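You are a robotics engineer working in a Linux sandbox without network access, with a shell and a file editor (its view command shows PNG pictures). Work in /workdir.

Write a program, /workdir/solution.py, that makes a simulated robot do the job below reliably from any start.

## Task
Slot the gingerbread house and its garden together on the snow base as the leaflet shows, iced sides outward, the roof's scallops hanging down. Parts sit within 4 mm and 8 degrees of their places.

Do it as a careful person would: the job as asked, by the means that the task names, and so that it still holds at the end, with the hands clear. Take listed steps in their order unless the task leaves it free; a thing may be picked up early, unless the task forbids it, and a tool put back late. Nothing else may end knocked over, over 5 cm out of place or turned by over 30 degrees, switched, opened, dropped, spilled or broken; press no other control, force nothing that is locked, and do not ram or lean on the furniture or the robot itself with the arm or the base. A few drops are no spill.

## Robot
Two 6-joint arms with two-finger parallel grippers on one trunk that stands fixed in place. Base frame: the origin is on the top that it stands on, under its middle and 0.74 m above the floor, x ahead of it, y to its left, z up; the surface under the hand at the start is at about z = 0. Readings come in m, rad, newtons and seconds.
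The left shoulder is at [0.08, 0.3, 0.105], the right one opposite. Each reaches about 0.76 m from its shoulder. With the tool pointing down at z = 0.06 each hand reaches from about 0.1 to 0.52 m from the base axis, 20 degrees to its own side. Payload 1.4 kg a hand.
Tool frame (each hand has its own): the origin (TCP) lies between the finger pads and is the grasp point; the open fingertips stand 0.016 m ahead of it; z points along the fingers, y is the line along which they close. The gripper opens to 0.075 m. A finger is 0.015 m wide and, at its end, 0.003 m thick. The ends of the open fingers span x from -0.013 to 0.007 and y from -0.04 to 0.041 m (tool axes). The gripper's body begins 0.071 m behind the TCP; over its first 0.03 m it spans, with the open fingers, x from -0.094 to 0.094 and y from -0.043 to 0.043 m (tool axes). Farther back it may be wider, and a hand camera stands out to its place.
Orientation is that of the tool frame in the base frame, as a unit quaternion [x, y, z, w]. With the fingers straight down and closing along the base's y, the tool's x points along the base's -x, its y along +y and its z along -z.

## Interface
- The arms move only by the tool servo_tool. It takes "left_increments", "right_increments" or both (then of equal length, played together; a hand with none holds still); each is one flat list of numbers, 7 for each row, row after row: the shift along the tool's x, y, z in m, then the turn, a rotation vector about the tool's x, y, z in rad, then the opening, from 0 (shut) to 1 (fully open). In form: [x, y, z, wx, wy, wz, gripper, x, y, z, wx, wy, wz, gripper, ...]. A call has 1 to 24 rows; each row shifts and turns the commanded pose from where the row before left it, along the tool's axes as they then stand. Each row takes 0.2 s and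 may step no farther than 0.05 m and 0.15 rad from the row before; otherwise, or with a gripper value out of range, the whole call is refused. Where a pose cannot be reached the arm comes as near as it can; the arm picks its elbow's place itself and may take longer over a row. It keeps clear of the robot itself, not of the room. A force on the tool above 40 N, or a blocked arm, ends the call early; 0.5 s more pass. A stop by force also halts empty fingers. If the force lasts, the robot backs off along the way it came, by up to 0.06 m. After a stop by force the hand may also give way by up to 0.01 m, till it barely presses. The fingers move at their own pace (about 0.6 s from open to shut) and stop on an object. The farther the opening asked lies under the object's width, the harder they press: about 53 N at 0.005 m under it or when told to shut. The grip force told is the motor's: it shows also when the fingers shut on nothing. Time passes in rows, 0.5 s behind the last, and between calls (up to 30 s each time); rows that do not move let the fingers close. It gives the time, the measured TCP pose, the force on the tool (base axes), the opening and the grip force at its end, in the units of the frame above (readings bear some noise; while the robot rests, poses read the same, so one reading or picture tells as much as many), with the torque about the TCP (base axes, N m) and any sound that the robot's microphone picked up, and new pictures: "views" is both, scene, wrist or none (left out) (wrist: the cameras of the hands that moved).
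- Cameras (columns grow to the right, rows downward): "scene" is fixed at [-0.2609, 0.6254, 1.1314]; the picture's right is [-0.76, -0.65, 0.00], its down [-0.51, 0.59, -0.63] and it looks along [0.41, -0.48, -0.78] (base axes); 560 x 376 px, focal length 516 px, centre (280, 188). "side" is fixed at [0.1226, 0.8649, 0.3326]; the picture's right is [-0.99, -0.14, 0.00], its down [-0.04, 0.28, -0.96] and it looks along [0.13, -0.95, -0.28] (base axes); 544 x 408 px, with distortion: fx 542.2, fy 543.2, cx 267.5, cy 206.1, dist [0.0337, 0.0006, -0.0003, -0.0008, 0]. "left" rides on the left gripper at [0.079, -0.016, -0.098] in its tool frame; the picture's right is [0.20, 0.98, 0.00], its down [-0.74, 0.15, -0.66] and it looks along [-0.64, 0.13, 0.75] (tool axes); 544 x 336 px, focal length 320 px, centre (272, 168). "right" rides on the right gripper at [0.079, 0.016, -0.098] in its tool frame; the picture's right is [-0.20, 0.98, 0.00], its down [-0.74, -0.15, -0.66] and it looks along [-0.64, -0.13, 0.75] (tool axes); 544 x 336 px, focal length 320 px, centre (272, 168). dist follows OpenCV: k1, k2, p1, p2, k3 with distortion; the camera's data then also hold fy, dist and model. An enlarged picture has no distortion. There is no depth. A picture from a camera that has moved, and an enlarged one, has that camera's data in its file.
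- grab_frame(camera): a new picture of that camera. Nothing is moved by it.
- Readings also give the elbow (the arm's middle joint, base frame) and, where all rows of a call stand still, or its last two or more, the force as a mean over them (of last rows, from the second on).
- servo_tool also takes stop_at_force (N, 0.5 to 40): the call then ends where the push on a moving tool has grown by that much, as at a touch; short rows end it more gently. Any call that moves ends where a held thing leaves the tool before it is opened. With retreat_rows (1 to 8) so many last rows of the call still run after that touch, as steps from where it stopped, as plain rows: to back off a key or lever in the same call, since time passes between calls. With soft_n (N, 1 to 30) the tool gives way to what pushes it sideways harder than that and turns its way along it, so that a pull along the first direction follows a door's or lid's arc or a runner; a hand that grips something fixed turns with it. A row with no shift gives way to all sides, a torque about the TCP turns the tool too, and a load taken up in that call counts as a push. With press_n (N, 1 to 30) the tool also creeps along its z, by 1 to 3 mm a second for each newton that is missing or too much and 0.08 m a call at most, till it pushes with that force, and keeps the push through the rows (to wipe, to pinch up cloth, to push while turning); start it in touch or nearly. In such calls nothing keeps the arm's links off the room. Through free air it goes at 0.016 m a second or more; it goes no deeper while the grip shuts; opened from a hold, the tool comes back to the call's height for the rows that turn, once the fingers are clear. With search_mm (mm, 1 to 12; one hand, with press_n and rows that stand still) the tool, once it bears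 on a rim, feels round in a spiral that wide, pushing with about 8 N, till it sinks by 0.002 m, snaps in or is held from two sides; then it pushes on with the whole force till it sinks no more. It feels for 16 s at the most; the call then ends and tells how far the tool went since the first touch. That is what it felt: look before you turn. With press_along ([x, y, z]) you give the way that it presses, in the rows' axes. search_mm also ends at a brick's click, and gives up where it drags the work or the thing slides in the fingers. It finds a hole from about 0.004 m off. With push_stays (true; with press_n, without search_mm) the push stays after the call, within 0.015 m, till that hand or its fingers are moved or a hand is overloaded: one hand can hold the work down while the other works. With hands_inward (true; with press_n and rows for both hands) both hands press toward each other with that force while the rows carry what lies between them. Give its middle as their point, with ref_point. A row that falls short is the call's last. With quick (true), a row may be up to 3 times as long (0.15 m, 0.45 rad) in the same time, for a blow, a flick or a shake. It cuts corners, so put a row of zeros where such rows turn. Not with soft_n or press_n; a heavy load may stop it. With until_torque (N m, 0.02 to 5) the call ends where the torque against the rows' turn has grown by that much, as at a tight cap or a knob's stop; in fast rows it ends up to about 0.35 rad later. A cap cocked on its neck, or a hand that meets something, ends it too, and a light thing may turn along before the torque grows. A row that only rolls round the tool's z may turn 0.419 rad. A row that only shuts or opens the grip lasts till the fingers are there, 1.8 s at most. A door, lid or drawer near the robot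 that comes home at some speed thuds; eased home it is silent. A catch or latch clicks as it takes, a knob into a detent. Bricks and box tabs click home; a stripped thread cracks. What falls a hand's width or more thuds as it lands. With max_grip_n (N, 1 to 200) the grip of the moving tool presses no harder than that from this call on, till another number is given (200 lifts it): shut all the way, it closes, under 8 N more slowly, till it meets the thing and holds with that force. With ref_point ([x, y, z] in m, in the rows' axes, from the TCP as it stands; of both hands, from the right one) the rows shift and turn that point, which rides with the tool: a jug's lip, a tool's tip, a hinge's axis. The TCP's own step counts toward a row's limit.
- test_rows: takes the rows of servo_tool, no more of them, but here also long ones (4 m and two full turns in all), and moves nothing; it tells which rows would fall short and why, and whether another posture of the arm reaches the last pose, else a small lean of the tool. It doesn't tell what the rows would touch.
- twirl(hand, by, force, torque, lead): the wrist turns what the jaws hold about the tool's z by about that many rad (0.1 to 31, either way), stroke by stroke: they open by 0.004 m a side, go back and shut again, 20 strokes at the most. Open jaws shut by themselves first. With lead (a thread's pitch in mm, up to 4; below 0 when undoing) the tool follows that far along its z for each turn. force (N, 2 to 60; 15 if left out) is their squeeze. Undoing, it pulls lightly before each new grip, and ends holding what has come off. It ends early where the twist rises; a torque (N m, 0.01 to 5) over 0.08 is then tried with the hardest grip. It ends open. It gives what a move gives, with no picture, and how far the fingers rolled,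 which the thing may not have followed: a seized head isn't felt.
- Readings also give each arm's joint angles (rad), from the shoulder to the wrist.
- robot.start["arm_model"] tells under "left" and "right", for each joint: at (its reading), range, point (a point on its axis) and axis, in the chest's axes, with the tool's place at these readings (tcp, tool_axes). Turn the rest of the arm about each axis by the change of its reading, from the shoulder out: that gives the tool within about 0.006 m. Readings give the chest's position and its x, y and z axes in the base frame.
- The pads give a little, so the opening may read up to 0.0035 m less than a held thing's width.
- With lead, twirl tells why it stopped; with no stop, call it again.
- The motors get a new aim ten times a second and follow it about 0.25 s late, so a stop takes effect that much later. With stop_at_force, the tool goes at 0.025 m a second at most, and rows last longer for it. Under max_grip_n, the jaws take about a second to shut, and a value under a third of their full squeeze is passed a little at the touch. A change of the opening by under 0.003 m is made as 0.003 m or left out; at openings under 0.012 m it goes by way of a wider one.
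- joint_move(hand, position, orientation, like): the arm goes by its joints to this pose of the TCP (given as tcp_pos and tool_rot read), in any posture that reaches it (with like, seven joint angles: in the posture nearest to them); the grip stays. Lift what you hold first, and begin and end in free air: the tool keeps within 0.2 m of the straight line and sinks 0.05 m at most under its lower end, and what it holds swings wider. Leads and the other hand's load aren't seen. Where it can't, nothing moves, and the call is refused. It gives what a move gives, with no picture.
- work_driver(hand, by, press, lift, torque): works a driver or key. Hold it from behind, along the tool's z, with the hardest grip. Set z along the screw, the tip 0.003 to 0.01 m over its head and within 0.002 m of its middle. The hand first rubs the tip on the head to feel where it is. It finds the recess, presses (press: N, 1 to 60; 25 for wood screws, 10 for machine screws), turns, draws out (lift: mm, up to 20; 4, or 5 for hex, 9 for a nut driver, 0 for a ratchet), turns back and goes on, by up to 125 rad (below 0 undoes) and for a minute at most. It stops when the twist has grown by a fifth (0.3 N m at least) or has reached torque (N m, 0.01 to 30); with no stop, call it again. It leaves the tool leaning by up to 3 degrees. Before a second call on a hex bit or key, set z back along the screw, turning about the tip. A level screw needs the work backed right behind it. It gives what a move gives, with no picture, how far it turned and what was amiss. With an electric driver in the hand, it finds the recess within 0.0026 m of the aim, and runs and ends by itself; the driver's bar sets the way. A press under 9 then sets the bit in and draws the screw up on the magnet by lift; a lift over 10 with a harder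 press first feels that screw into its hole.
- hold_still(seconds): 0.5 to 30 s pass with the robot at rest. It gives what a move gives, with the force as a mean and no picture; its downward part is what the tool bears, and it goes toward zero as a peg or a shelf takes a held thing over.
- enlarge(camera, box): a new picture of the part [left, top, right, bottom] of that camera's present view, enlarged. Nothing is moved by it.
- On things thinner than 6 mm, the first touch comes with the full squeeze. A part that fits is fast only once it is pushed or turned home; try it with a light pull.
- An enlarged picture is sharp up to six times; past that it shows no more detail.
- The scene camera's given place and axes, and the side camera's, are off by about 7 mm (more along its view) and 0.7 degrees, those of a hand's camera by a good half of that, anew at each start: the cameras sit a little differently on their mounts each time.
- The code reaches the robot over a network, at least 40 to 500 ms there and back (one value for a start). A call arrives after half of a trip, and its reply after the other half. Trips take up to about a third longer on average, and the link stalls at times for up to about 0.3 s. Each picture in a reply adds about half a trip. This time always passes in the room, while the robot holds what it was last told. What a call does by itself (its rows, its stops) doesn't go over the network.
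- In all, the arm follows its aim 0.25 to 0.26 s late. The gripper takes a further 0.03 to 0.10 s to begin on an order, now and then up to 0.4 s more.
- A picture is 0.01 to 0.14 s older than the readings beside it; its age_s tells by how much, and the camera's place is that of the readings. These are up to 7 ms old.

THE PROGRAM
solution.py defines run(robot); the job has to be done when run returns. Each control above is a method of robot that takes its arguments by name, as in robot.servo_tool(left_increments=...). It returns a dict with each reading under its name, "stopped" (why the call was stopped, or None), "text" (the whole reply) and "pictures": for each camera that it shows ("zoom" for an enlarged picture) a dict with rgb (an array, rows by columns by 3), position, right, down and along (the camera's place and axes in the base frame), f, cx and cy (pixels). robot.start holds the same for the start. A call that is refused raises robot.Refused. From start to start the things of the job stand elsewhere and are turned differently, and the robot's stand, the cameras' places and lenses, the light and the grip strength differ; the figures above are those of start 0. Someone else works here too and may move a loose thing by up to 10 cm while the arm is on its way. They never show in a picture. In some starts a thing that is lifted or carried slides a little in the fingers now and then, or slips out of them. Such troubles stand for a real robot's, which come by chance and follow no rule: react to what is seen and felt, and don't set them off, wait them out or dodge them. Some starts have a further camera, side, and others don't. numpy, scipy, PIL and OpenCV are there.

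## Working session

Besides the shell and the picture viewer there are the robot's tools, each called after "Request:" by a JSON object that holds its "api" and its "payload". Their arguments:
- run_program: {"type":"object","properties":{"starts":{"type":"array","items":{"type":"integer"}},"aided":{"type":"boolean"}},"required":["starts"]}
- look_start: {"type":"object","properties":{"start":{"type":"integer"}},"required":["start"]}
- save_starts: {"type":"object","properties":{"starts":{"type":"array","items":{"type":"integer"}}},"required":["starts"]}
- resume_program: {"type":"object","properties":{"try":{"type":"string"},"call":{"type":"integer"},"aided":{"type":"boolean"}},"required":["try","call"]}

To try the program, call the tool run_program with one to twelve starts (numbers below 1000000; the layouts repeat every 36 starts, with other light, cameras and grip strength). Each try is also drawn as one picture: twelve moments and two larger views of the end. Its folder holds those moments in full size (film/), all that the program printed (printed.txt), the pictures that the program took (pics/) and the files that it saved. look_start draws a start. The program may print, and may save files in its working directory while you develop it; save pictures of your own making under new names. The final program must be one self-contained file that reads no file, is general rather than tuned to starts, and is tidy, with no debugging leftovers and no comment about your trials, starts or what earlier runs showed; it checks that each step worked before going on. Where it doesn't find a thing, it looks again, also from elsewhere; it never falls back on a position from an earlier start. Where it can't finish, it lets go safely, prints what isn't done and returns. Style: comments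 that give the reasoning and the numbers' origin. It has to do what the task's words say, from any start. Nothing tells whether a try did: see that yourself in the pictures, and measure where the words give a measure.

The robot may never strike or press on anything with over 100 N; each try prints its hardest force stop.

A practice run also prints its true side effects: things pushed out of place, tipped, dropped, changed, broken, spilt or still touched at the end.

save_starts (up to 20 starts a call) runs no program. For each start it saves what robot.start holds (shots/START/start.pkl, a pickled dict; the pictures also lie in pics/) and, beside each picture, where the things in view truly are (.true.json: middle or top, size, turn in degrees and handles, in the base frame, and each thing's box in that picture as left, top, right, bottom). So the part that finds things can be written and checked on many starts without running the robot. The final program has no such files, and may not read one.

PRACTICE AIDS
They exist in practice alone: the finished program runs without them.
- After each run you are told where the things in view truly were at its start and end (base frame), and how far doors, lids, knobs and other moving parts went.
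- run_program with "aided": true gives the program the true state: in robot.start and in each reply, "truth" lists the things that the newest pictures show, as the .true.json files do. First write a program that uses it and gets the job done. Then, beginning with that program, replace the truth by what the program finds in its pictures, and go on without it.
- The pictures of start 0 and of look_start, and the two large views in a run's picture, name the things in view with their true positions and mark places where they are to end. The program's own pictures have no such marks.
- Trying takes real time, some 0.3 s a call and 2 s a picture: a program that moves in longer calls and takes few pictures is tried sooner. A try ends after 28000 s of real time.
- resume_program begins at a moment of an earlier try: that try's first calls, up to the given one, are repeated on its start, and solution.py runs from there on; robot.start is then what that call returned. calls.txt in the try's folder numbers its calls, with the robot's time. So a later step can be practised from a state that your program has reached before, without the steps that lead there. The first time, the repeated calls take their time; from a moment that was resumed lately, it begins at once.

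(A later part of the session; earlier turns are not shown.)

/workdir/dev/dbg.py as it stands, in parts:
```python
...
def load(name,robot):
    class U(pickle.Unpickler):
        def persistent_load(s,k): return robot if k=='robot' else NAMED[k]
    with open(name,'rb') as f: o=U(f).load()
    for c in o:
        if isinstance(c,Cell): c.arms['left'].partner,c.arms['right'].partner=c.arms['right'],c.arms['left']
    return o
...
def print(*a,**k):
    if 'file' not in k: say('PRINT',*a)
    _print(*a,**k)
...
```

```bash
cd /workdir; for d in 056_start0 056_start1 057_start1 057_start6; do echo == $d; cat runs/$d/printed.txt | cut -c1-700 | head -20; done; sed -n 1,138p dev/model.py | grep -n -i ridge
```

```text
== 056_start0
cur 0 5 6 0 5 0 5 0 1 5 1 0 5 0 0 5 0 0 0 5 1 5 0 0 5 1 0 6 5 1
far30 5 0 5 5 0 0 5 0 5 0 5 1 5 1 0 4 0 0 5 0 5 5 5 5 1 5 6 6 6 6
near5 5 0 0 0 0 0 0 1 1 5 1 1 0 1 2 0 0 1 5 0 0 5 0 5 1 0 0 0 1 1
single14 28.3>28.1/0 28.2>28.1/0 28.1>28.3/0 28.1>28.3/0 28.0>28.3/0 27.9>28.3/0 27.8>28.3/0 27.7>28.3/0 27.7>28.1/4 27.6>27.9/52 27.5>27.9/52 27.4>28.1/6 27.3>28.1/6 27.3>28.1/5 27.2>28.1/10 27.1>28.1/11 27.0>28.1/11 26.9>28.1/11 26.9>28.1/11 26.8>28.1/16 26.7>28.1/16 26.6>28.1/16 26.5>28.1/17 26.5>28.1/16
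single4 28.3>28.1/0 28.2>28.1/0 28.1>28.1/0 28.1>28.1/1 28.0>28.3/0 27.9>28.3/0 27.8>28.3/0 27.7>28.3/0 27.7>28.1/4 27.6>28.1/0 27.5>28.1/5 27.4>28.1/5 27.3>28.1/5 27.3>28.1/5 27.2>28.1/11 27.1>28.1/11 27.0>28.1/11 26.9>28.1/11 26.9>28.1/10 26.8>28.1/16 26.7>28.1/16 26.6>28.1/16 26.5>28.1/16 26.5>28.1/15
== 056_start1
cur 1 6 1 0 1 1 0 1 5 1 1 5 1 1 5 1 1 5 1 0 5 1 0 6 0 1 5 0 1 5
far30 6 6 6 1 1 6 6 6 6 6 7 5 6 1 5 6 6 5 6 0 6 6 6 1 1 6 6 6 0 5
near5 6 0 6 1 6 1 6 6 1 5 5 0 5 5 0 6 6 6 6 1 5 6 1 5 6 6 0 6 6 0
single14 28.3>28.0/0 28.2>28.0/0 28.1>28.0/0 28.1>28.2/0 28.0>28.2/0 27.9>28.2/0 27.8>28.2/0 27.7>28.2/0 27.7>28.0/5 27.6>27.8/58 27.5>27.8/58 27.4>28.0/6 27.3>28.0/5 27.3>28.0/6 27.2>28.0/12 27.1>28.0/12 27.0>28.0/12 26.9>28.0/12 26.9>28.0/12 26.8>28.0/18 26.7>28.0/18 26.6>28.0/18 26.5>28.0/18 26.5>28.0/11
single4 28.3>28.0/1 28.2>28.0/0 28.1>28.0/0 28.1>28.0/0 28.0>28.2/1 27.9>28.2/0 27.8>28.2/0 27.7>28.2/0 27.7>28.0/5 27.6>27.8/58 27.5>27.8/58 27.4>28.0/6 27.3>28.0/6 27.3>28.0/6 27.2>28.0/12 27.1>28.0/12 27.0>28.0/12 26.9>28.0/12 26.9>28.0/12 26.8>28.0/18 26.7>28.0/18 26.6>28.0/18 26.5>28.0/17 26.5>28.0/12
== 057_start1
back gumdrop [ 278.  -218.4    9. ] [ 0.   0.1 18.4] [ 278.7 -210.2   30. ] [-179.6   29.7   78.6]
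14 15.8>17.4/0(2.2) 15.4>16.0/15(1.5) 15.8>17.4/0(2.3) 15.4>16.4/4(1.7) 15.2>16.0/15(1.7) 15.8>17.4/0(2.3) 15.4>16.0/15(1.5) 16.0>16.4/4(1.5) 15.6>16.4/5(1.5) 15.4>16.4/5(1.5) 15.2>16.0/14(1.8) 16.0>16.4/3(1.5) 15.4>16.0/15(1.8) 16.0>16.4/3(1.5) 15.6>16.4/5(1.5) 15.4>16.4/6(1.5) 15.2>16.0/15(1.7) 16.0>16.4/3(1.4) 15.4>16.0/15(1.8) 16.0>16.4/3(1.5)
22 15.4>16.4/5(1.5) 16.2>16.6/2(6.1) 15.6>16.0/14(1.5) 16.0>16.4/4(1.5) 15.4>16.0/14(1.7) 16.0>16.4/3(1.5) 15.4>16.0/14(1.7) 16.0>16.4/3(1.6) 15.6>16.4/5(1.5) 16.2>17.6/0(2.2) 15.4>16.0/15(1.8) 15.8>16.0/14(1.7) 16.0>16.4/3(1.5) 15.4>16.4/5(1.5) 16.2>17.6/0(2.5) 15.4>16.0/15(1.7) 15.8>16.4/3(1.5) 15.4>16.4/4(1.6) 16.2>16.6/2(6.1) 15.6>16.0/14(1.5)
30 15.8>16.4/3(1.7) 15.4>16.2/5(1.5) 15.8>16.4/5(1.6) 16.2>16.4/2(1.5) 15.4>15.8/14(1.7) 15.8>16.4/3(1.5) 15.4>16.2/5(1.5) 15.8>16.0/12(2.0) 15.8>17.4/0(2.2) 15.4>16.2/5(1.7) 16.0>16.4/2(1.8) 16.0>16.0/12(1.9) 15.8>17.0/0(2.2) 15.8>16.6/1(1.5) 16.0>16.0/13(1.9) 15.8>16.4/3(1.5) 15.4>16.2/4(1.5) 16.0>16.4/2(6.2) 15.4>16.6/1(2.3) 15.6>16.4/4(1.5)
chimney [ 221.9 -329.9    8.9] [-0.2  0.3 43.6] [ 217.1 -334.4   33.4] [-179.6   29.8 -136.5]
30 18.8>19.6/16(2.0) 19.6>19.8/2(1.6) 18.8>19.8/5(1.5) 18.8>19.8/5(1.5) 18.8>19.8/6(1.5) 18.8>19.8/5(1.6) 18.8>19.8/6(1.5) 18.8>19.8/6(1.5) 18.8>19.8/6(1.5) 18.8>19.6/16(1.5) 19.6>19.8/2(1.5) 18.8>19.6/16(1.7) 19.6>19.8/2(1.5) 18.8>19.6/15(1.7) 19.6>19.8/2(1.5) 18.8>19.8/5(1.5) 18.8>19.8/6(1.5) 18.8>19.8/5(1.5) 18.8>19.8/6(1.5) 18.8>19.8/6(1.5)
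22 18.8>19.6/16(1.5) 19.6>19.8/2(1.5) 18.8>19.6/16(1.7) 19.6>19.8/2(1.5) 18.8>19.6/17(1.7) 19.6>19.8/2(1.6) 18.8>19.6/16(1.7) 19.6>19.8/2(1.5) 18.8>19.6/16(1.6) 19.6>19.8/2(1.5) 18.8>19.6/16(1.7) 19.6>19.8/2(1.6) 18.8>19.6/16(1.7) 19.6>19.8/3(1.5) 18.8>19.6/16(1.8) 19.6>19.8/2(1.5) 18.8>19.6/16(1.8) 19.6>19.8/2(1.5) 18.8>19.6/16(1.8) 19.6>19.8/2(1.5)
14 18.8>19.6/16(1.7) 19.6>19.8/2(1.6) 18.8>19.6/16(1.7) 19.6>19.8/2(1.5) 18.8>19.6/16(2.2) 19.6>19.8/3(1.5) 18.8>19.6/16(1.7) 19.6>19.8/1(1.5) 18.8>19.6/16(1.7) 19.6>19.8/2(1.3) 18.8>19.6/16(1.7) 19.6>19.8/2(1.6) 18.8>19.6/16(1.8) 19.6>19.8/2(1.7) 18.8>19.6/16(1.7) 19.6>19.8/2(1.5) 18.8>19.6/16(1.7) 19.6>19.8/3(1.5) 18.8>19.6/16(1.7) 19.6>19.8/2(1.5)
== 057_start6
back gumdrop [ 279.5 -121.4    8.8] [-0.  -0.   9.7] [ 272.5 -121.3   32.4] [-180.    30.   174.7]
14 15.9>16.5/3(5.9) 15.5>16.2/6(1.3) 16.1>16.5/2(5.8) 15.5>15.7/14(1.2) 15.8>16.0/14(1.3) 15.8>15.7/14(1.3) 15.8>15.7/14(1.3) 15.8>16.0/14(1.2) 15.8>16.0/14(1.2) 15.8>15.7/14(1.3) 15.8>15.7/15(1.3) 15.8>15.7/14(1.3) 15.8>16.0/15(1.2) 15.8>16.0/14(1.2) 15.8>16.0/15(1.3) 15.8>16.0/14(1.3) 15.8>16.0/14(1.3) 15.8>16.0/15(1.3) 15.8>16.0/14(1.3) 15.8>16.0/15(1.2)
22 15.9>16.5/4(1.2) 15.5>16.2/5(1.3) 16.2>16.5/2(1.3) 15.6>16.2/4(1.3) 16.2>16.5/2(5.9) 15.5>16.2/4(1.3) 15.4>16.2/5(1.3) 16.2>16.5/2(1.3) 15.5>15.7/15(1.2) 15.9>16.5/3(1.3) 15.5>16.2/5(1.3) 16.2>16.5/1(1.5) 15.6>16.2/4(1.2) 16.2>16.5/1(1.4) 15.5>15.7/15(1.3) 15.9>16.5/3(1.3) 15.5>16.2/5(1.2) 16.2>16.5/2(1.2) 15.6>16.2/4(1.3) 16.2>16.5/2(1.5)
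30 15.5>16.2/5(1.2) 15.3>15.7/15(1.6) 15.8>16.5/4(1.3) 15.5>16.2/5(1.3) 15.3>16.2/6(1.2) 15.3>16.2/5(1.3) 16.2>16.5/2(1.3) 15.5>16.2/5(1.3) 15.3>15.7/14(1.3) 15.8>16.5/3(1.2) 15.3>16.2/5(1.3) 15.3>16.2/6(1.3) 16.2>16.5/2(1.3) 15.5>16.2/4(1.2) 15.3>16.2/6(1.2) 16.2>16.5/1(1.2) 15.5>16.2/4(1.3) 15.3>16.2/6(1.3) 16.2>16.5/2(1.2) 15.5>15.7/14(1.3)
Traceback (most recent call last):
  File "solution.py", line 2161, in run
    try: main(Rec(robot))
         ~~~~^^^^^^^^^^^^
  File "solution.py", line 2218, in main
    leg=b.next_leg(place,0);arm=leg.arm;b.approach(leg)
                                        ~~~~~~~~~~^^^^^
  File "solution.py", line 1776, in approach
    raise Lost(part)
<run_path>.Lost: <<run_path>.Thing object at 0x7f9a0a10b950>

30:def ridge_strip():
82:    ridge=ridge_strip(),
92:          ('fence', at(240, -245, RACK_Z)), ('ridge', at(300, 392, 19)), ('stick', at(385, -345, RACK_Z)),
```

```bash
cd /workdir; grep -l max_grip_n runs/*/calls.txt 2>/dev/null | head -20; ls dev/old; ls runs | head -70 | tr '\n' ' '; for d in $(grep -l max_grip_n runs/*/calls.txt | xargs -n1 dirname); do echo "== $d"; head -c 1200 $d/printed.txt; echo; done | head -120
```

```text
P.json
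cal0.py
cal1.py
cal2.py
cal3.pkl
cal3.py
cal4.py
cal5.py
cam11.pkl
kin0.py
kin1.py
model0.py
vision_v1.py
x1.py
x2.py
002_start1 003_start0 005_start11 006_start11 007_start11 008_start11 008_start18 009_start11 010_start0 010_start11 011_start0 012_start0 013_start0 014_start0 015_start0 016_start0 017_start0 018_start0 019_start0 020_start0 021_start0 022_start0 023_start11 023_start4 024_start11 024_start4 025_start0 026_start0 027_start4 028_start4 029_start4 030_start11 030_start4 031_start4 032_start4 033_start4 034_start4 035_start4 036_start4 037_start4 038_start4 039_start4 040_start4 041_start4 042_start4 043_start4 044_start4 045_start4 046_start4 047_start4 048_start4 049_start0 049_start11 049_start16 049_start2 049_start3 049_start7 050_start0 050_start16 050_start2 051_start0 051_start1 051_start16 051_start2 051_start4 051_start5 052_start1 052_start5 054_start0 054_start1 dirname: missing operand
Try 'dirname --help' for more information.
```

```bash
cd /workdir; cat dev/dbg.py; cat dev/build.py; cat dev/x_full.py; sed -n 20,45p dev/model.py
```

```text
from job import *
#--
import pickle,time,os,sys,traceback,copy
np.set_printoptions(precision=1,suppress=True,linewidth=220)
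LOG=[];NF=[0];T0=time.time()
def say(*a):
    with open('log.txt','a') as f: print('[%d %.0f]'%(CALLS[0],time.time()-T0),*a,file=f)
CALLS=[0];MARK=[0];LIMIT=[330,5400]
class Cap(BaseException): pass
class Rec:
    def __init__(s,robot): s.r=robot;s.start=robot.start;s.Refused=robot.Refused;s.last=None
    def __getattr__(s,n):
        if n.startswith('__'): raise AttributeError(n)
        def f(**k):
            CALLS[0]+=1
            if CALLS[0]-MARK[0]>LIMIT[0] or time.time()-T0>LIMIT[1]: raise Cap()
            r=getattr(s.r,n)(**k);s.last=r
            LOG.append((CALLS[0],n,k,{a:b for a,b in r.items() if a!='pictures'}))
            if r.get('stopped') or 'sound' in r['text'] or 'heard' in r['text']: say('REPLY',r.get('stopped'),[l for l in r['text'].splitlines() if 'sound' in l or 'heard' in l])
            return r
        return f
def overlay(fit,k=0,scale=1.5):
    p=fit.probes[k];v=p.view
    im=cv2.resize(np.ascontiguousarray(v.rgb[:,:,::-1]),None,fx=scale,fy=scale,interpolation=cv2.INTER_CUBIC)
    if len(p.px):
        at=p.linearise([])[0];found,score=p.peaks(at,1.0)
        good=(score>0.65)&(np.abs(found-at)<1.2)
        for q,g in zip(p.px+p.normal*at[:,None],good):
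            cv2.circle(im,tuple(np.rint(((q+0.5)*scale-0.5)*16).astype(int)),14,(0,255,0) if g else (255,0,255),-1,cv2.LINE_AA,4)
    return im
def dump(obj,name):
    class P(pickle.Pickler):
        def persistent_id(s,o):
            if isinstance(o,Rec) or type(o).__name__=='FakeRobot': return 'robot'
            for k,v in NAMED.items():
                if o is v: return k
        def reducer_override(s,o):
            if type(o) is View: return (_mkview,({k:v for k,v in o.__dict__.items() if k not in('log','mount')},),{'mount':o.mount})
            return NotImplemented
    with open(name,'wb') as f: P(f).dump(obj)
def _mkview(d):
    v=View.__new__(View);v.__dict__.update(d);v.log=np.log(v.rgb.astype(np.float32)+12);return v
NAMED={**{'S_'+k:v for k,v in SHAPES.items()},'POLE':POLE,'ROOM':ROOM,**{'L%d'%k:v for k,v in LINK_SHAPES.items()},**{'c_'+c.__name__:c for c in(Thing,View,Tie,Shape,Arm,Cell,Grasps,Balls,Builder,Place,Leg)},'BLANKET':BLANKET,'mk':_mkview}
def load(name,robot):
    class U(pickle.Unpickler):
        def persistent_load(s,k): return robot if k=='robot' else NAMED[k]
    with open(name,'rb') as f: o=U(f).load()
    for c in o:
        if isinstance(c,Cell): c.arms['left'].partner,c.arms['right'].partner=c.arms['right'],c.arms['left']
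    return o
_fit=Cell.fit;FITS=[]
_run=Fit.run
def run_(s): FITS.append(s);return _run(s)
Fit.run=run_
SAVE=[True]
def save_fit(f,n):
    if not SAVE[0]: return
    ims=[overlay(f,i,1.0) for i in range(len(f.probes))];H=max(i.shape[0] for i in ims)
    cv2.imwrite('f%03d.jpg'%n,np.hstack([np.pad(i,((0,H-i.shape[0]),(0,0),(0,0))) for i in ims]))
def fit_(self,views,focus=None,*a,**k):
    NF[0]+=1
    if SAVE[0]: dump((self,views,(focus,)+a,k),'f%03d.pkl'%NF[0])
    self.scenery();before={arm.hand:arm.tool() for arm in self.arms.values()};seats={h:x.seat for h,x in self.arms.items()}
    del FITS[:];t=time.time();r=_fit(self,views,focus,*a,**k)
    f=min(FITS,key=lambda f:abs(f.support(focus.thing)-r)) if focus else FITS[0]
    s='fit %d %.1fs x%d%s share %.2f'%(NF[0],time.time()-t,len(FITS),'W' if f is not FITS[0] else '',r)
    for v in views: s+=' | %s f%.0f %.2f d%s'%(v.mount.name,v.f,f.support(view=v),twist(inv(before[v.mount.name])@v.mount.T)*1e3 if v.mount.name in before else '')
    for th in f.free:
        if th.name in SHAPES: s+='\n      %s %.2f at %s sd %s'%(th.name,f.support(th),show(th.T),np.sqrt(np.diag(f.spread(th)))*1e3)
    for h,x in self.arms.items():
        if x.held:
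            d=twist(x.seat@inv(seats[h]))*1e3;s+=' seat d%s'%d
            if np.linalg.norm(d[:3])>2.5 or abs(d[4])>50: say('SEATJUMP',NF[0],d,'share %.2f'%r)
    say(s);save_fit(f,NF[0])
    return r
_polish=Cell.polish
def polish_(self,focus,snaps,*a):
    NF[0]+=1;del FITS[:];r=_polish(self,focus,snaps,*a)
    f=min(FITS,key=lambda f:abs(f.support(focus.thing)-r))
    say('polish',NF[0],focus.thing.name,'%.2f'%r,'x%d'%len(FITS),show(focus.thing.T));save_fit(f,NF[0]);return r
def show(T): return '%s %s'%(T[:3,3]*1e3,Rot.from_matrix(T[:3,:3]).as_euler('xyz',degrees=True))
def install(): Cell.fit=fit_;Cell.polish=polish_
def checkpoint(obj,tag):
    dump((CALLS[0],obj),'c_%s.pkl'%tag);say('CHECKPOINT',tag,'call',CALLS[0])
def resume(path,robot):
    n,obj=load(path,robot);MARK[0]=CALLS[0]=n;return obj
def onethread():
    import ctypes,warnings,resource
    warnings.showwarning=lambda m,c,f,l,*a: say('WARN',m,l)
    say({k:v for k,v in os.environ.items() if 'THREAD' in k},os.cpu_count())
    cv2.setNumThreads(1)
        lib=ctypes.CDLL(path)
        for n in ('scipy_openblas_set_num_threads64_','scipy_openblas_set_num_threads','openblas_set_num_threads64_','openblas_set_num_threads'):
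            if hasattr(lib,n): getattr(lib,n)(1)
_print=print
def print(*a,**k):
    if 'file' not in k: say('PRINT',*a)
    _print(*a,**k)
def guarded(main):
    def run(robot):
        install();onethread()
        try: main(Rec(robot))
        except Cap: say('CAP');print('CAP')
        except Exception: say(traceback.format_exc());print(traceback.format_exc()[-600:])
        say('END cpu %.0f'%time.process_time())
        pickle.dump(LOG,open('calls.pkl','wb'))
    return run

def trace(cls,*names):
    for n in names:
        def wrap(f,n=n):
            def g(self,*a,**k):
                c=CALLS[0]
                try: r=f(self,*a,**k)
                except Exception as e:
                    say('  !',n,type(e).__name__,[getattr(x,'name',x) for x in e.args],traceback.format_exc() if isinstance(e,ValueError) else '');raise
                arm=self if isinstance(self,Arm) else a[0] if a and isinstance(a[0],Arm) else a[0].arm if a and isinstance(a[0],Leg) else None
                t=''
                if arm is not None:
                    t=arm.hand+' tcp '+show(arm.tool())+' open %.1f F%.1f'%(arm.opening*1e3,arm.squeeze)
                    if arm.held and PLACE:
                        P=arm.tool()@arm.seat;G=PLACE[0].goal();tips=TIPS[PLACE[0].kind]
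                        t=arm.hand[0]+' tips %s rot %s F%.1f f%s'%(np.array2string(((move(P,tips)-move(G,tips))*1e3).ravel()),np.degrees(twist(P@inv(G))[3:]),arm.squeeze,arm.force)
                elif a and isinstance(a[0],Thing): t=a[0].name+' '+show(a[0].T)
                elif a and isinstance(a[0],Place): t=a[0].name+' '+(show(a[0].part.T) if a[0].part else 'EMPTY')
                out='' if r is None or isinstance(r,(dict,Fit,View)) else r.name if isinstance(r,Place) else '%.2f'%r if isinstance(r,float) else r
                if n=='spot': out='%.2f %s'%(r[0],show(r[1]));t=a[0].name
                if isinstance(r,Leg): out='%s %s -> %s grasp %s w%.0f'%(r.arm.hand,show(r.part.T),r.place.name+' '+show(r.place.T),show(r.grasp),r.width*1e3)
                say('  >',n,'(%d)'%(CALLS[0]-c),t,out)
                return r
            return g
        setattr(cls,n,wrap(getattr(cls,n)))
PLACE=[]
def full_trace():
    trace(Builder,'next_leg','approach','take','look','bring','insert','deliver','inspect','confirm','fill','spot','find','likeness','review','straighten','lift','mesh')
    trace(Arm,'pinch','dip')
    t0=Arm.settle
    def settle(s,T,p,*a):
        c=CALLS[0];r=t0(s,T,p,*a);say('  settle (%d)'%(CALLS[0]-c),r*1e3,a);return r
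    Arm.settle=settle
    s0=Arm.slide
    def slide(s,T,*a):
        r=s0(s,T,*a);m=np.linalg.norm((s.tool()-T)[:3,3])
        if m>.004: say('SLIDEMISS %.1f'%(m*1e3),s.hand,s.held and s.held.name,s.force)
        return r
    Arm.slide=slide
    b0=Builder.bring
    def bring(s,leg,place,*a): PLACE[:]=[place];return b0(s,leg,place,*a)
    Builder.bring=bring
    c0=Builder.carry
    def carry(s,leg): del PLACE[:];return c0(s,leg)
    Builder.carry=carry
    f0=Builder.fill
    def fill(s,place):
        MARK[0]=CALLS[0];say('=====',place.name);checkpoint((s,),'%02d'%s.places.index(place));return f0(s,place)
    Builder.fill=fill
import sys,re
mods=['kin','shape','vision','model','arm','plan','cell','job']+sys.argv[1:]
head='''from contextlib import contextmanager, suppress

import cv2
import numpy as np
from scipy.sparse.csgraph import dijkstra
from scipy.spatial.distance import cdist
from scipy.spatial.transform import Rotation as Rot
'''
out=head
for m in mods:
    s=open(f'/workdir/dev/{m}.py').read()
    out+='\n\n'+s.split('#--\n',1)[1].strip('\n')+'\n'
open('/workdir/solution.py','w').write(out)
print(len(out.splitlines()),'lines')
from dbg import *
#--
full_trace()
run=guarded(run)
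    return shape.done()


def gable(*piping):
    half = [(38.7, 0), (40.7, 2), (40.7, 32), (49.3, 32), (49.3, 2), (51.3, 0), (65, 0), (65, 45.3), (73.6, 54), (68.6, 59),
            (LUG, SLOPE - LUG), (SLOPE - SHOULDER, SHOULDER), (5, SHOULDER), (5, 115.5), (2.5, 118)]
    wave = np.array([(9, 101), (14, 93.5), (20, 90), (25, 82.5), (30.5, 79.5), (35.5, 72), (41, 69), (46.5, 60.5), (52, 57.5)])
    return plate(mirrored(half), wave, wave * (-1, 1), *piping)


def ridge_strip():
    shape = Shape().prism([rect(-75, 75, -18, 18)] + [rect(x - 4.5, x + 4.5, -5.8, 5.8) for x in (-52, 52)], 0, 8, 'ginger')
    for x in (-31, 31):
        shape.prism([circle(x, 0, 12.3, 16), circle(x, 0, 9.7, 16)], 8, 14, 'icing')
    return shape.prism([rect(-13.5, 13.5, -13.5, 13.5), rect(-10.7, 10.7, -10.7, 10.7)], 8, 14, 'icing').done()


def snow_base():
    slots = [(x, HOUSE_Y + side * y, a, b) for side in (-1, 1)
             for x, y, a, b in ((HOUSE_X, 45, 70.8, 4.25), (288, 72, 4.25, 10.8), (238, 60, 4.25, 30.8), (302, 26, 5.75, 5.75))]
    holes = [circle(x, y, a) if a == b else rect(x - a, x + a, y - b, y + b) for x, y, a, b in slots]
    shape = Shape().prism([rect(220, 480, -85, 135)] + holes, MAT_Z, SNOW_Z, 'snow', inside='hollow')
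    for x, y, a, b in slots:
        shape.face(np.c_[rect(x - a, x + a, y - b, y + b), np.full(4, SLOT_Z)], 'hollow')
        rim = rect(x - a - 2.0, x + a + 2.0, y - b - 2.0, y + b + 2.0)
        shape.line(np.vstack([rim, rim[:1]]), SNOW_Z + 0.1, 1.5, 'rim')
```

```bash
cd /workdir; head -5 runs/058_start13/calls.txt | cut -c1-200; for d in 01{0,1,2,3,4,5,6,7,8,9}_start0 02{0,1,2}_start0 023_start4 024_start4 025_start0 026_start0 027_start4 028_start4 029_start4; do echo "== $d"; head -c 700 runs/$d/printed.txt; echo; done | cut -c1-330 | head -130
```

```text
1 3.4 s servo_tool
2 3.6 s grab_frame
3 5.9 s servo_tool
4 6.1 s grab_frame
5 8.8 s servo_tool
== 010_start0

== 011_start0

== 012_start0
Traceback (most recent call last):
  File "solution.py", line 1314, in run
    try: main(Rec(robot))
         ~~~~^^^^^^^^^^^^
  File "solution.py", line 1328, in main
    cell.fit([cell.picture('left')],[Tie(part,None,part.T,[.001,.001,.0003,.003,.02,.005])])
              ~~~~~~~~~~~~^^^^^^^^
  File "solution.py", line 1149, in picture
    whole = View(self.robot.start['pictures'][hand], arm.body, arm.eye)
                 ~~~~~~~~~~~~~~~~~~~~~~~~~~~~^^^^^^
KeyError: 'left'


== 013_start0

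== 014_start0

== 015_start0

== 016_start0
Traceback (most recent call last):
  File "solution.py", line 1314, in run
    try: main(Rec(robot))
         ~~~~^^^^^^^^^^^^
  File "solution.py", line 1333, in main
    a=g(w);say('pos',w,a,g(w,3))
  File "solution.py", line 1324, in g
    L.grip=w/75;r=L.send([L.q]*n,**k);return r['left_opening']*1e3,r['left_finger_force']
                  ~~~~~~^^^^^^^^^^^^^
  File "solution.py", line 871, in send
    raise Stopped(reply['stopped'] or 'out of reach')
<run_path>.Stopped: stopped in row 1 (left hand): the held thing left the tool; the commanded pose is now the measured one


== 017_start0

== 018_start0

== 019_start0

== 020_start0

== 021_start0

== 022_start0

== 023_start4
n(Rec(robot))
         ~~~~^^^^^^^^^^^^
  File "solution.py", line 1345, in main
    test(L,P[10],shift(0,0,.004)@turn(1,-.2)@DOWN@shift(0,0,-.011),50,[(200,v,v-1.6) for v in np.arange(39,36,-.15).round(2)])
    ~~~~^^^^^^^^^^^^^^^^^^^^^^^^^^^^^^^^^^^^^^^^^^^^^^^^^^^^^^^^^^^^^^^^^^^^^^^^^^^^^^^^^^^^^^^^^^^^^^^^^^^^^^^^^^^^^^^^^^^^^^
  File "solution.py", line 1330, in test
    cell.travel(A,A.joints(part.T@G@shift(0,0,-.06)),.02)
    ~~~~~~~~~~~^^^^^^^^^^^^^^^^^^^^^^^^^^^^^^^^^^^^^^^^^^
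  File "solution.py", line 1189, in travel
    raise Stopped('no free way')
<run_path>.Stopped: no free way


== 024_start4

== 025_start0

== 026_start0

== 027_start4

== 028_start4

== 029_start4
```

```bash
cd /workdir; for d in 01{6,7,8,9}_start0 02{0,1,2}_start0 023_start4 024_start4 025_start0 026_start0; do echo "== $d"; grep -v "fit \|sd \[" runs/$d/log.txt | head -14 | cut -c1-260; done | head -150
```

```text
== 016_start0
[35 7] miss [-0.2  0.6 -0.4 -5.6  1.6 -1.1]
[37 11] pos 7.5 (6.8, 1.5) (6.8, 2.0)
[40 14] pos 7 (7.9, 0.1) (7.9, 0.2)
[43 19] pos 6.6 (6.8, 5.3) (6.8, 5.4)
[46 23] pos 6.2 (6.8, 6.3) (6.8, 6.1)
[48 26] REPLY stopped in row 1 (left hand): the held thing left the tool; the commanded pose is now the measured one ['heard: crash']
[48 26] Traceback (most recent call last):
  File "solution.py", line 1314, in run
    try: main(Rec(robot))
         ~~~~^^^^^^^^^^^^
  File "solution.py", line 1333, in main
    a=g(w);say('pos',w,a,g(w,3))
  File "solution.py", line 1324, in g
    L.grip=w/75;r=L.send([L.q]*n,**k);return r['left_opening']*1e3,r['left_finger_force']
== 017_start0
[35 6] miss [-0.   0.6 -0.5 -6.4 -0.3  0. ]
[37 9] REPLY None ['heard: crash']
[37 9] near (6.8, 1.4, 1.4) (0.0, 37.1, 1.4)
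[48 20] miss [-0.1  0.4 -0.3 -1.6 -1.4  2.1]
[50 23] raise 3 (11.0, 0.0, 0.9) (6.8, 4.8, 1.2)
[52 27] raise 4 (6.8, 4.6, 0.9) (6.8, 4.5, 1.3)
[54 31] raise 6 (6.8, 4.7, 0.9) (6.8, 4.6, 1.3)
[55 33] REPLY stopped in row 1 (left hand): the held thing left the tool; the commanded pose is now the measured one ['heard: crash']
[56 35] raise 7.9 (0.0, 1.5, 0.8) (0.0, 1.4, 1.3)
[64 44] miss [ 0.2 -0.  -0.4 -0.9 -0.2  0. ]
[65 45] lim4 (11.0, 0.1, 0.9)
[67 50] lim4 (6.8, 6.3, 1.4)
[69 56] REPLY None ['heard: crash']
[69 56] lim4 (0.0, 0.1, 1.9)
== 018_start0
[32 1] 14>14.2/0.1,14.0/0.1(68.4) 7>6.7/0.1,6.1/0.1(1.1)
[34 3] 14>13.7/0.1,14.2/0.0(1.3) 7>7.2/0.2,6.5/0.1(1.1)
[36 4] 14>14.2/0.1,14.6/0.0(0.9) 7>6.3/0.1,7.0/0.1(1.1)
[38 5] 14>14.2/0.0,14.0/0.1(1.1) 7>6.7/0.0,7.9/0.1(1.2)
[40 6] 14>13.7/0.1,14.0/0.1(0.9) 6.5>7.2/0.0,5.9/0.0(1.1)
[42 7] 14>14.2/0.0,13.9/0.0(1.1) 6>6.5/0.0,5.8/0.1(1.1)
[44 8] 14>14.4/0.2,13.9/0.0(0.9) 5.5>4.9/0.1,5.8/0.0(1.1)
[46 10] 14>13.9/0.1,13.7/0.1(1.1) 5>5.8/0.2,5.2/0.0(1.1)
[48 11] 14>13.9/0.1,14.2/0.0(1.0) 4>3.4/0.2,4.7/0.0(1.1)
[50 12] 14>14.6/0.0,13.7/0.1(1.1) 3>3.1/0.0,3.2/0.0(1.1)
[52 13] 14>14.0/0.0,14.2/0.0(1.1) 2>2.0/0.0,2.5/0.1(1.0)
[54 14] 14>14.0/0.2,14.6/0.1(1.1) 1>0.0/40.4,0.0/35.7(1.1)
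[58 17] 11>11.0/0.1,11.0/0.1(1.1) 7>6.7/0.0,7.9/0.0(1.1) 11>10.6/0.0,11.0/0.1(1.4) 7>7.0/0.1,7.7/0.0(1.3)
[62 19] 17>16.9/0.2,16.7/0.0(1.1) 7>5.9/0.0,7.7/0.0(1.0) 17>16.9/0.1,16.7/0.0(1.1) 7>6.1/0.1,7.4/0.0(1.1)
== 019_start0
[35 5] miss [ 0.1  0.1 -0.4 -4.   1.8 -4.2]
[62 34] REPLY stopped in row 1 (left hand): the held thing left the tool; the commanded pose is now the measured one ['heard: crash']
[62 34] 7.0>7.0/2.0 6.9>6.8/2.3 6.8>7.7/0.0 6.7>7.6/0.1 6.6>6.8/5.7 6.5>6.8/3.6 6.4>6.8/5.2 6.3>6.8/6.1 6.2>6.8/6.2 6.1>6.8/6.4 6.0>6.8/6.4 5.9>6.8/6.1 5.8>5.9/0.0
[69 41] miss [ 0.1  0.1 -0.2  3.2  2.9  1.9]
[84 59] REPLY None ['heard: crash']
[84 59] 7.0>7.7/0.0 6.9>7.2/0.4 6.8>6.8/3.2 6.7>7.0/2.3 6.6>6.8/4.6 6.5>7.4/0.1 6.4>5.9/0.2
[91 68] miss [-0.2  0.5  0.3  0.1  6.   0.8]
[118 109] REPLY stopped in row 1 (left hand): the held thing left the tool; the commanded pose is now the measured one ['heard: crash']
[118 109] 7.0>7.9/0.0 6.9>7.7/0.1 6.8>7.6/0.0 6.7>6.8/5.1 6.6>6.8/5.9 6.5>6.8/3.0 6.4>6.8/6.0 6.3>6.8/6.4 6.2>6.8/6.2 6.1>6.8/6.4 6.0>6.8/6.0 5.9>6.8/5.8 5.8>5.9/0.0
[127 122] miss [-0.  -0.2 -0.9 -2.1  0.9  0.2]
[140 147] REPLY None ['heard: crash']
[140 147] 7.0>7.7/0.1 6.9>7.4/0.0 6.8>7.0/1.2 6.7>6.8/5.2 6.6>6.8/6.5 6.5>6.3/43.0
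== 020_start0
[36 8] ridge miss [-0.2  0.4  0.2 -0.6 -1.8 -5.3]
[43 15] REPLY stopped in row 1 (left hand): the held thing left the tool; the commanded pose is now the measured one ['heard: crash']
[43 15] 36.2>36.0/0.4 35.5>35.8/4.8 34.8>34.6/0.0
[55 35] stick miss [-0.6 -1.3 -2.1  1.6 -8.5  3.9]
[80 80] 10.2>10.1/0.7 9.5>9.0/24.0 8.8>9.4/7.4 8.1>8.8/30.5 7.4>8.8/32.2 6.7>8.8/35.8 6.0>9.0/36.0 5.3>9.0/38.2 4.6>8.6/46.5 3.9>8.8/29.6 3.2>8.8/28.0 2.5>9.0/38.6
[89 95] wall miss [ 0.5 -0.1 -0.2 -2.   0.3  1.1]
[92 99] REPLY None ['heard: crash']
[92 99] 6.1>5.9/0.2
[99 110] wall miss [ 0.6  0.4 -0.2 -0.2  3.2  1.1]
[102 114] REPLY stopped in row 1 (left hand): the held thing left the tool; the commanded pose is now the measured one ['heard: crash']
[102 114] 6.1>5.9/0.0
== 021_start0
[39 11] ridge miss [-0.4  0.4 -0.3 -0.9 -3.1  0.6]
[42 14] REPLY stopped in row 1 (left hand): the held thing left the tool; the commanded pose is now the measured one ['heard: crash']
[42 14] 2:0>28.6/0.1
[55 31] stick miss [-0.6 -1.9 -2.1  3.1 -8.9  5.5]
[116 115] 2:9.5>9.2/15.5 2:9.5>9.2/16.0 2:9>9.2/18.0 2:9>9.2/16.1 2:8>9.2/11.9 2:8>8.8/43.5 2:7>9.5/6.0 2:7>8.6/44.2 2:0>8.6/45.1 2:0>9.5/6.3 5:9.5>9.5/3.6 5:9.5>10.6/0.1 5:9>8.6/53.3 5:9>9.4/10.0 5:8>9.2/28.1 5:8>9.0/18.9 5:7>9.4/6.7 5:7>8.6/44.2 5:0>9.4/6.9 
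[126 127] wall miss [-0.4  0.1 -0.7 -6.   1.7  0.8]
[129 130] REPLY None ['heard: crash']
[129 130] 5:6.2>5.9/0.1
[138 140] wall miss [ 0.3 -0.1  0.2 -1.1  4.9  2.3]
[179 206] 2:6.2>6.8/4.3 2:6.2>6.8/5.8 2:6.2>6.8/6.0 2:6.2>6.8/5.9 2:6.2>6.8/6.4 2:6.2>6.8/6.2 2:6.2>6.8/6.6 2:6.2>6.8/6.3 2:6.2>6.8/6.6 2:6.2>6.8/5.7 2:6.2>6.8/6.2 2:6.2>6.8/6.1 2:6.2>6.8/6.4 2:6.2>6.8/7.0 2:6.2>6.8/5.5 2:6.2>6.8/6.3 2:6.2>6.8/5.8 2:6.2>6.8/5.
[186 216] roof miss [-0.   0.5  0.1 -0.9  5.4  3.4]
[247 307] 200:7>7.6/0.0 200:7>7.0/1.0 200:7>7.0/2.1 200:7>7.0/2.1 200:7>6.8/2.4 200:7>6.8/2.4 200:7>7.2/0.0 200:7>6.8/2.2 200:7>7.2/0.0 200:7>6.8/2.8 200:7>7.2/0.1 200:7>6.8/2.3 200:7>7.2/0.1 200:7>6.8/2.2 200:7>7.7/0.1 200:7>7.4/0.0 200:7>7.0/1.6 200:7>7.7/0.
[260 320] roof miss [ 0.3  1.4 -2.8 -8.3 -2.5 -2.9]
[301 374] 5:7>6.8/5.0 5:7>6.8/5.6 5:7>6.8/5.6 5:7>6.8/6.1 5:7>6.8/5.8 5:7>6.8/5.9 5:7>6.8/6.2 5:7>6.8/5.8 5:7>6.8/6.2 5:7>6.8/6.1 5:7>6.8/6.4 5:7>6.8/6.4 5:7>6.8/5.9 5:7>6.8/5.8 5:7>6.8/6.0 5:7>6.8/6.1 5:7>6.8/6.2 5:7>6.8/6.5 5:7>6.8/6.3 5:7>6.8/5.5
== 022_start0
[36 7] [ 0.8  0.   0.1 -0.4  3.  -2.1]
[37 8] CHECKPOINT a call 37
[54 31] 10.2 10.1/1.3(1.1) 10.1/0.3(1.0) 10.1/0.2(1.1) 10.1/0.2(1.1) | moving 10.1/0.2(1.4)>10.1/0.0 10.1/0.0(0.9)>10.1/0.1 10.1/0.0(0.8)>10.1/0.0
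[71 55] 10 10.1/0.0(1.0) 10.1/0.1(1.2) 10.1/0.0(0.9) 10.1/0.0(1.1) | moving 10.1/0.0(1.3)>10.1/0.0 10.1/0.0(0.9)>10.1/0.1 10.1/0.1(1.3)>10.1/0.0
[88 80] 9.8 10.1/0.0(1.0) 10.1/0.1(0.9) 10.1/0.0(1.1) 10.1/0.0(0.9) | moving 10.1/0.1(1.4)>10.1/0.0 10.1/0.1(1.4)>10.1/0.1 10.1/0.0(1.4)>10.1/0.0
[105 106] 9.6 10.1/0.1(1.1) 10.1/0.1(0.9) 10.1/0.2(1.0) 10.1/0.0(1.1) | moving 10.1/0.1(0.9)>10.1/0.1 10.1/0.2(1.4)>10.1/0.1 10.3/0.4(0.9)>10.3/0.3
[122 130] 9.4 10.3/0.1(1.0) 10.3/0.0(0.9) 10.3/0.1(1.0) 10.3/0.0(0.9) | moving 9.5/5.5(1.4)>9.5/5.9 9.5/3.6(1.4)>9.5/3.4 9.7/2.5(1.0)>9.7/2.5
[139 155] 9.2 8.8/28.2(1.9) 8.8/27.4(1.8) 8.8/27.3(0.8) 8.8/28.9(1.9) | moving 10.6/0.1(1.5)>9.5/4.2 9.4/28.0(1.4)>8.8/26.9 9.2/28.0(1.5)>13.0/0.1
[143 161] REPLY stopped in row 1 (right hand): the held thing left the tool; the commanded pose is now the measured one []
[145 164] REPLY stopped in row 1 (right hand): the held thing left the tool; the commanded pose is now the measured one []
[156 178] 9 9.5/3.9(1.8) 9.7/4.2(1.2) 12.8/0.1(1.2) 8.8/27.7(0.9) | moving 9.9/0.9(1.5)>8.8/27.0 9.9/0.8(1.3)>8.8/27.2 9.5/5.0(0.9)>9.5/4.9
[173 202] 8.5 8.8/28.9(1.7) 9.4/8.2(1.1) 8.8/30.6(1.3) 9.4/8.9(1.1) | moving 8.8/29.7(1.4)>8.8/29.4 9.4/8.4(1.4)>9.4/8.7 8.8/30.3(1.3)>8.8/30.1
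[190 228] 8 9.4/8.4(1.1) 8.8/30.7(1.3) 9.4/8.6(1.0) 8.8/30.6(0.9) | moving 9.4/8.8(1.4)>9.4/8.2 8.8/30.2(1.4)>8.8/30.0 9.4/9.0(1.4)>9.4/8.6
[207 250] 7 8.8/34.6(1.1) 8.8/31.7(1.1) 8.8/32.8(1.3) 8.8/31.8(1.0) | moving 8.8/31.4(0.9)>8.8/31.1 8.8/32.3(1.4)>8.8/32.6 8.8/32.6(1.4)>8.8/32.3
== 023_start4
[16 16] wall miss [ 0.4 -0.1 -0.2 -0.9  1.4 -1.1]
[27 28] REPLY None ['heard: crash']
[27 28] (2, 11, 7.2) 7.3/0.7 6.6/0.1
[38 38] wall miss [ 0.   0.1 -0.1  0.3  1.4  0.5]
[79 92] REPLY None ['heard: crash']
[79 92] (5, 11, 7.2) 7.5/0.2 7.0/2.6 11.9/0.6 6.8/8.3 6.8/6.5 6.8/6.4 6.8/6.3 7.9/0.0
[82 96] Traceback (most recent call last):
  File "solution.py", line 1314, in run
    try: main(Rec(robot))
         ~~~~^^^^^^^^^^^^
  File "solution.py", line 1345, in main
    test(L,P[10],shift(0,0,.004)@turn(1,-.2)@DOWN@shift(0,0,-.011),50,[(200,v,v-1.6) for v in np.arange(39,36,-.15).round(2)])
    ~~~~^^^^^^^^^^^^^^^^^^^^^^^^^^^^^^^^^^^^^^^^^^^^^^^^^^^^^^^^^^^^^^^^^^^^^^^^^^^^^^^^^^^^^^^^^^^^^^^^^^^^^^^^^^^^^^^^^^^^^^
  File "solution.py", line 1330, in test
== 024_start4
[16 20] wall miss [ 0.4  0.1 -0.5 -3.7 -0.2  1.4]
[35 50] REPLY None ['heard: crash']
[35 50] (200, 10.3, 7.1) 7.5/0.1 7.0/1.5 7.3/1.8 7.0/2.2 6.8/3.2 7.9/0.1
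[47 64] wall miss [ 0.5  0.3 -0.  -1.4  4.3 -0.1]
[69 106] REPLY None ['heard: crash']
[69 106] (200, 10.1, 6.9) 6.8/4.3 7.0/2.4 6.8/3.7 7.7/0.2 7.0/1.1 6.8/4.1 5.9/0.1
[79 116] roof miss [ 0.2  0.5  0.1 -2.7  3.5  1.5]
[86 127] REPLY None ['heard: crash']
[86 127] (200, 9.9, 6.7) 6.8/4.8 5.9/0.0
[100 141] roof miss [  0.5   1.6  -2.7 -10.7  -1.2  -1.6]
[107 150] REPLY None ['heard: crash']
[107 150] (200, 14, 6.9) 6.8/5.1 6.4/35.7
[117 165] ridge miss [-0.4 -0.4 -0.6 -2.6 -2.6 -1.9]
[151 203] REPLY stopped in row 1 (left hand): the held thing left the tool; the commanded pose is now the measured one ['heard: crash']
== 025_start0
[57 20] 14 9.2 200 | 0.014 t 1.9 0.0094 27.7 end 4.8 0.0095 28.8
[77 35] 14 9.2 200 | 0.0139 t 1.9 0.0088 26.5 end 4.8 0.0097 3.0
[97 50] 14 8 200 | 0.0139 t 1.2 0.0094 9.1 end 5.0 0.0094 8.3
[117 65] 14 8 200 | 0.0142 t 0.9 0.0088 30.1 end 4.7 0.0088 29.3
[137 81] 14 0 5 | 0.0139 t 1.3 0.0088 27.2 end 4.7 0.0088 27.2
[157 96] 14 0 5 | 0.0139 t 1.3 0.0088 27.2 end 4.6 0.0088 26.7
[177 112] 40 0 5 | 0.04 t 3.1 0.0088 27.0 end 4.9 0.0088 27.0
[197 129] 40 0 5 | 0.04 t 2.9 0.0094 8.6 end 4.9 0.0094 7.9
[217 146] 75 0 5 | 0.0751 t 5.2 0.0094 6.9 end 4.8 0.0094 6.8
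[237 160] 14 9.5 5 | 0.0144 t 1.1 0.0104 0.0 end 4.7 0.0104 0.0
[257 175] 14 9.5 5 | 0.0144 t 1.1 0.0104 0.0 end 4.7 0.0104 0.1
[277 190] 40 0 10 | 0.0403 t 2.9 0.0088 21.2 end 4.8 0.0088 22.2
== 026_start0
[0 0] ladder
[7 5] 21.2,21.2(1.2) 18.4,18.4(1.4) 15.3,15.3(1.4) 12.2,12.2(1.4) 10.1,8.5(1.3) 6.8,6.8(1.4) 6.8,6.8(0.9)
[14 10] 22.0,21.8(1.1) 18.9,18.7(1.4) 15.8,15.8(1.4) 13.0,12.8(1.4) 9.7,9.5(1.3) 7.4,6.5(1.4) 7.4,6.5(0.8)
[21 15] 21.4,21.4(1.2) 18.4,18.5(0.9) 15.5,15.5(1.4) 12.4,12.4(1.3) 8.6,9.2(1.4) 7.4,6.1(1.3) 7.4,6.1(0.9)
[28 20] 21.2,21.2(1.0) 18.4,18.2(1.5) 15.3,15.1(1.3) 12.2,12.2(0.9) 10.3,10.1(1.3) 6.5,5.9(1.3) 6.5,5.9(0.9)
[35 25] 21.4,22.0(1.1) 18.5,18.9(1.3) 15.5,15.8(0.9) 12.4,13.0(1.4) 9.0,9.9(1.4) 5.9,6.3(1.3) 5.9,6.3(0.8)
```

```bash
cd /workdir; python3 - <<'E'
import pickle,glob,numpy as np
for d in sorted(glob.glob('runs/0*')):
    try: L=pickle.load(open(d+'/calls.pkl','rb'))
    except: continue
    n=sum('max_grip_n' in x[2] for x in L)
    if n: print(d,n,len(L))
L=pickle.load(open('runs/058_start13/calls.pkl','rb'))
for n,name,k,r in L:
    if 526<=n<=532: print(n,name,{a:(np.reshape(b,(-1,7))[:,6]*75).round(2).tolist() if 'incr' in a else b for a,b in k.items()},r['text'][:900] if n==530 else (r.get('t'),r.get('left_opening'),r.get('left_wrist_force')))
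E
grep -n "ridge" runs/058_start13/log.txt | head -20 | cut -c1-260
```

```text
runs/014_start0 6 17
runs/015_start0 1 2
runs/017_start0 18 73
runs/018_start0 6 124
runs/021_start0 108 273
runs/023_start11 35 189
runs/023_start4 13 82
runs/024_start11 4 164
runs/024_start4 5 153
runs/025_start0 12 240
runs/026_start0 24 208
runs/027_start4 4 131
runs/029_start4 5 334
runs/052_start1 12 119
runs/052_start5 21 163
526 grab_frame {'camera': 'left'} (None, None, None)
527 servo_tool {'left_increments': [50.0, 50.0, 50.0, 50.0, 50.0, 50.0, 50.0]} (957.8, 0.0498, [-0.1, 1.5, 2.6])
528 grab_frame {'camera': 'left'} (None, None, None)
529 servo_tool {'left_increments': [50.0]} (959.5, 0.0498, [2.0, 1.1, -0.5])
530 servo_tool {'left_increments': [34.9, 36.15]} t: 961.4
left_tcp_pos: [0.2924, 0.3938, 0.0397]
left_tool_rot: [0.016, 0.964, 0.013, 0.264]
left_wrist_force: [3.3, 3.0, 0.8]
left_wrist_torque: [0.02, 0.05, -0.01]
left_opening: 0.0363
left_finger_force: 0.0
left_joint angles: [-0.449, -0.337, 0.0, 2.487, 0.496, 1.363, -0.429]
left_elbow: [0.0, 0.2711, 0.3539]
right_tcp_pos: [0.2908, -0.3022, 0.1907]
right_tool_rot: [0.001, 0.965, -0.002, 0.264]
right_wrist_force: [2.5, 0.1, 1.8]
right_wrist_torque: [0.05, -0.06, -0.02]
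right_opening: 0.075
right_finger_force: 0.0
right_joint angles: [-0.009, -0.447, 0.0, 1.948, 1.107, 1.571, -0.007]
right_elbow: [-0.034, -0.2991, 0.3431]
left joints allow a turn about the tool's z of: [1.745, -2.618]
chest position: [-0.0, -0.0001, 0.105]
chest axes: [[1.0, 0.0, 0.0], [0.0, 1.0, 0.0], [0.0, 0.0, 1.0]]
heard: crash
531 servo_tool {'left_increments': [50.0, 50.0, 50.0]} (962.8, 0.0502, [-0.2, 0.0, 0.3])
532 servo_tool {'left_increments': [34.9, 36.3]} (964.2, 0.0354, [-0.6, -0.7, -0.4])
394:[521 1197] ===== ridge
396:[521 1198]   > next_leg (0) ridge EMPTY left [300. 392.  19.] [0. 0. 0.] -> ridge [395.   25.  133.3] [0. 0. 0.] grasp [-6.5  0.  18.3] [180.  30. 180.] w36
398:      ridge 0.82 at [300.4 392.1  18.9] [-0.1 -0.1 -0. ] sd [0.4 0.1 0.2 4.1 2.4 2.1]
402:      ridge 0.75 at [299.9 392.1  18.9] [-0.1  0.   0.1] sd [0.3 0.1 0.2 4.  2.  2. ]
411:[541 1226]   ! take Lost ['ridge'] 
412:[543 1228] PRINT ridge: the ridge is not where it should be
415:[550 1244]   > spot (0) ridge 0.31 [321.7 342.8  17.4] [  0.   0. -50.]
418:[556 1254]   > spot (0) ridge 0.13 [321.  341.9  17.4] [  0.    0.  -52.3]
419:[556 1256]   > spot (0) ridge 0.30 [308.  390.6  19. ] [ 0.   0.  -6.2]
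422:[562 1273]   > spot (0) ridge 0.31 [314.8 394.2  19. ] [0.  0.  1.1]
423:[562 1274] polish 92 ridge 0.10 x2 [314.8 394.2  19. ] [0.  0.  1.1]
424:[562 1276]   > spot (0) ridge 0.35 [327.2 429.3   9. ] [ 0.   0.  47.8]
427:[568 1292]   > spot (0) ridge 0.36 [341.7 418.3   9. ] [ 0.   0.  33.6]
428:[568 1293] polish 95 ridge 0.04 x2 [341.7 418.3   9. ] [ 0.   0.  33.6]
429:[568 1296]   > spot (0) ridge 0.26 [255.9 393.7  19. ] [  0.    0.  166.3]
432:[574 1315]   > spot (0) ridge 0.20 [255.  395.3  19. ] [  0.    0.  170.9]
433:[574 1316] polish 98 ridge 0.11 x2 [255.  395.3  19. ] [  0.    0.  170.9]
434:[574 1321]   > spot (0) ridge 0.23 [292.3 398.   19. ] [ 0.   0.  -2.4]
436:[577 1338]   > spot (0) ridge 0.23 [184.3 414.3   9. ] [  0.    0.  162.2]
438:[580 1349]   > spot (0) ridge 0.25 [352.6 389.3  19. ] [ 0.   0.  -1.1]
```

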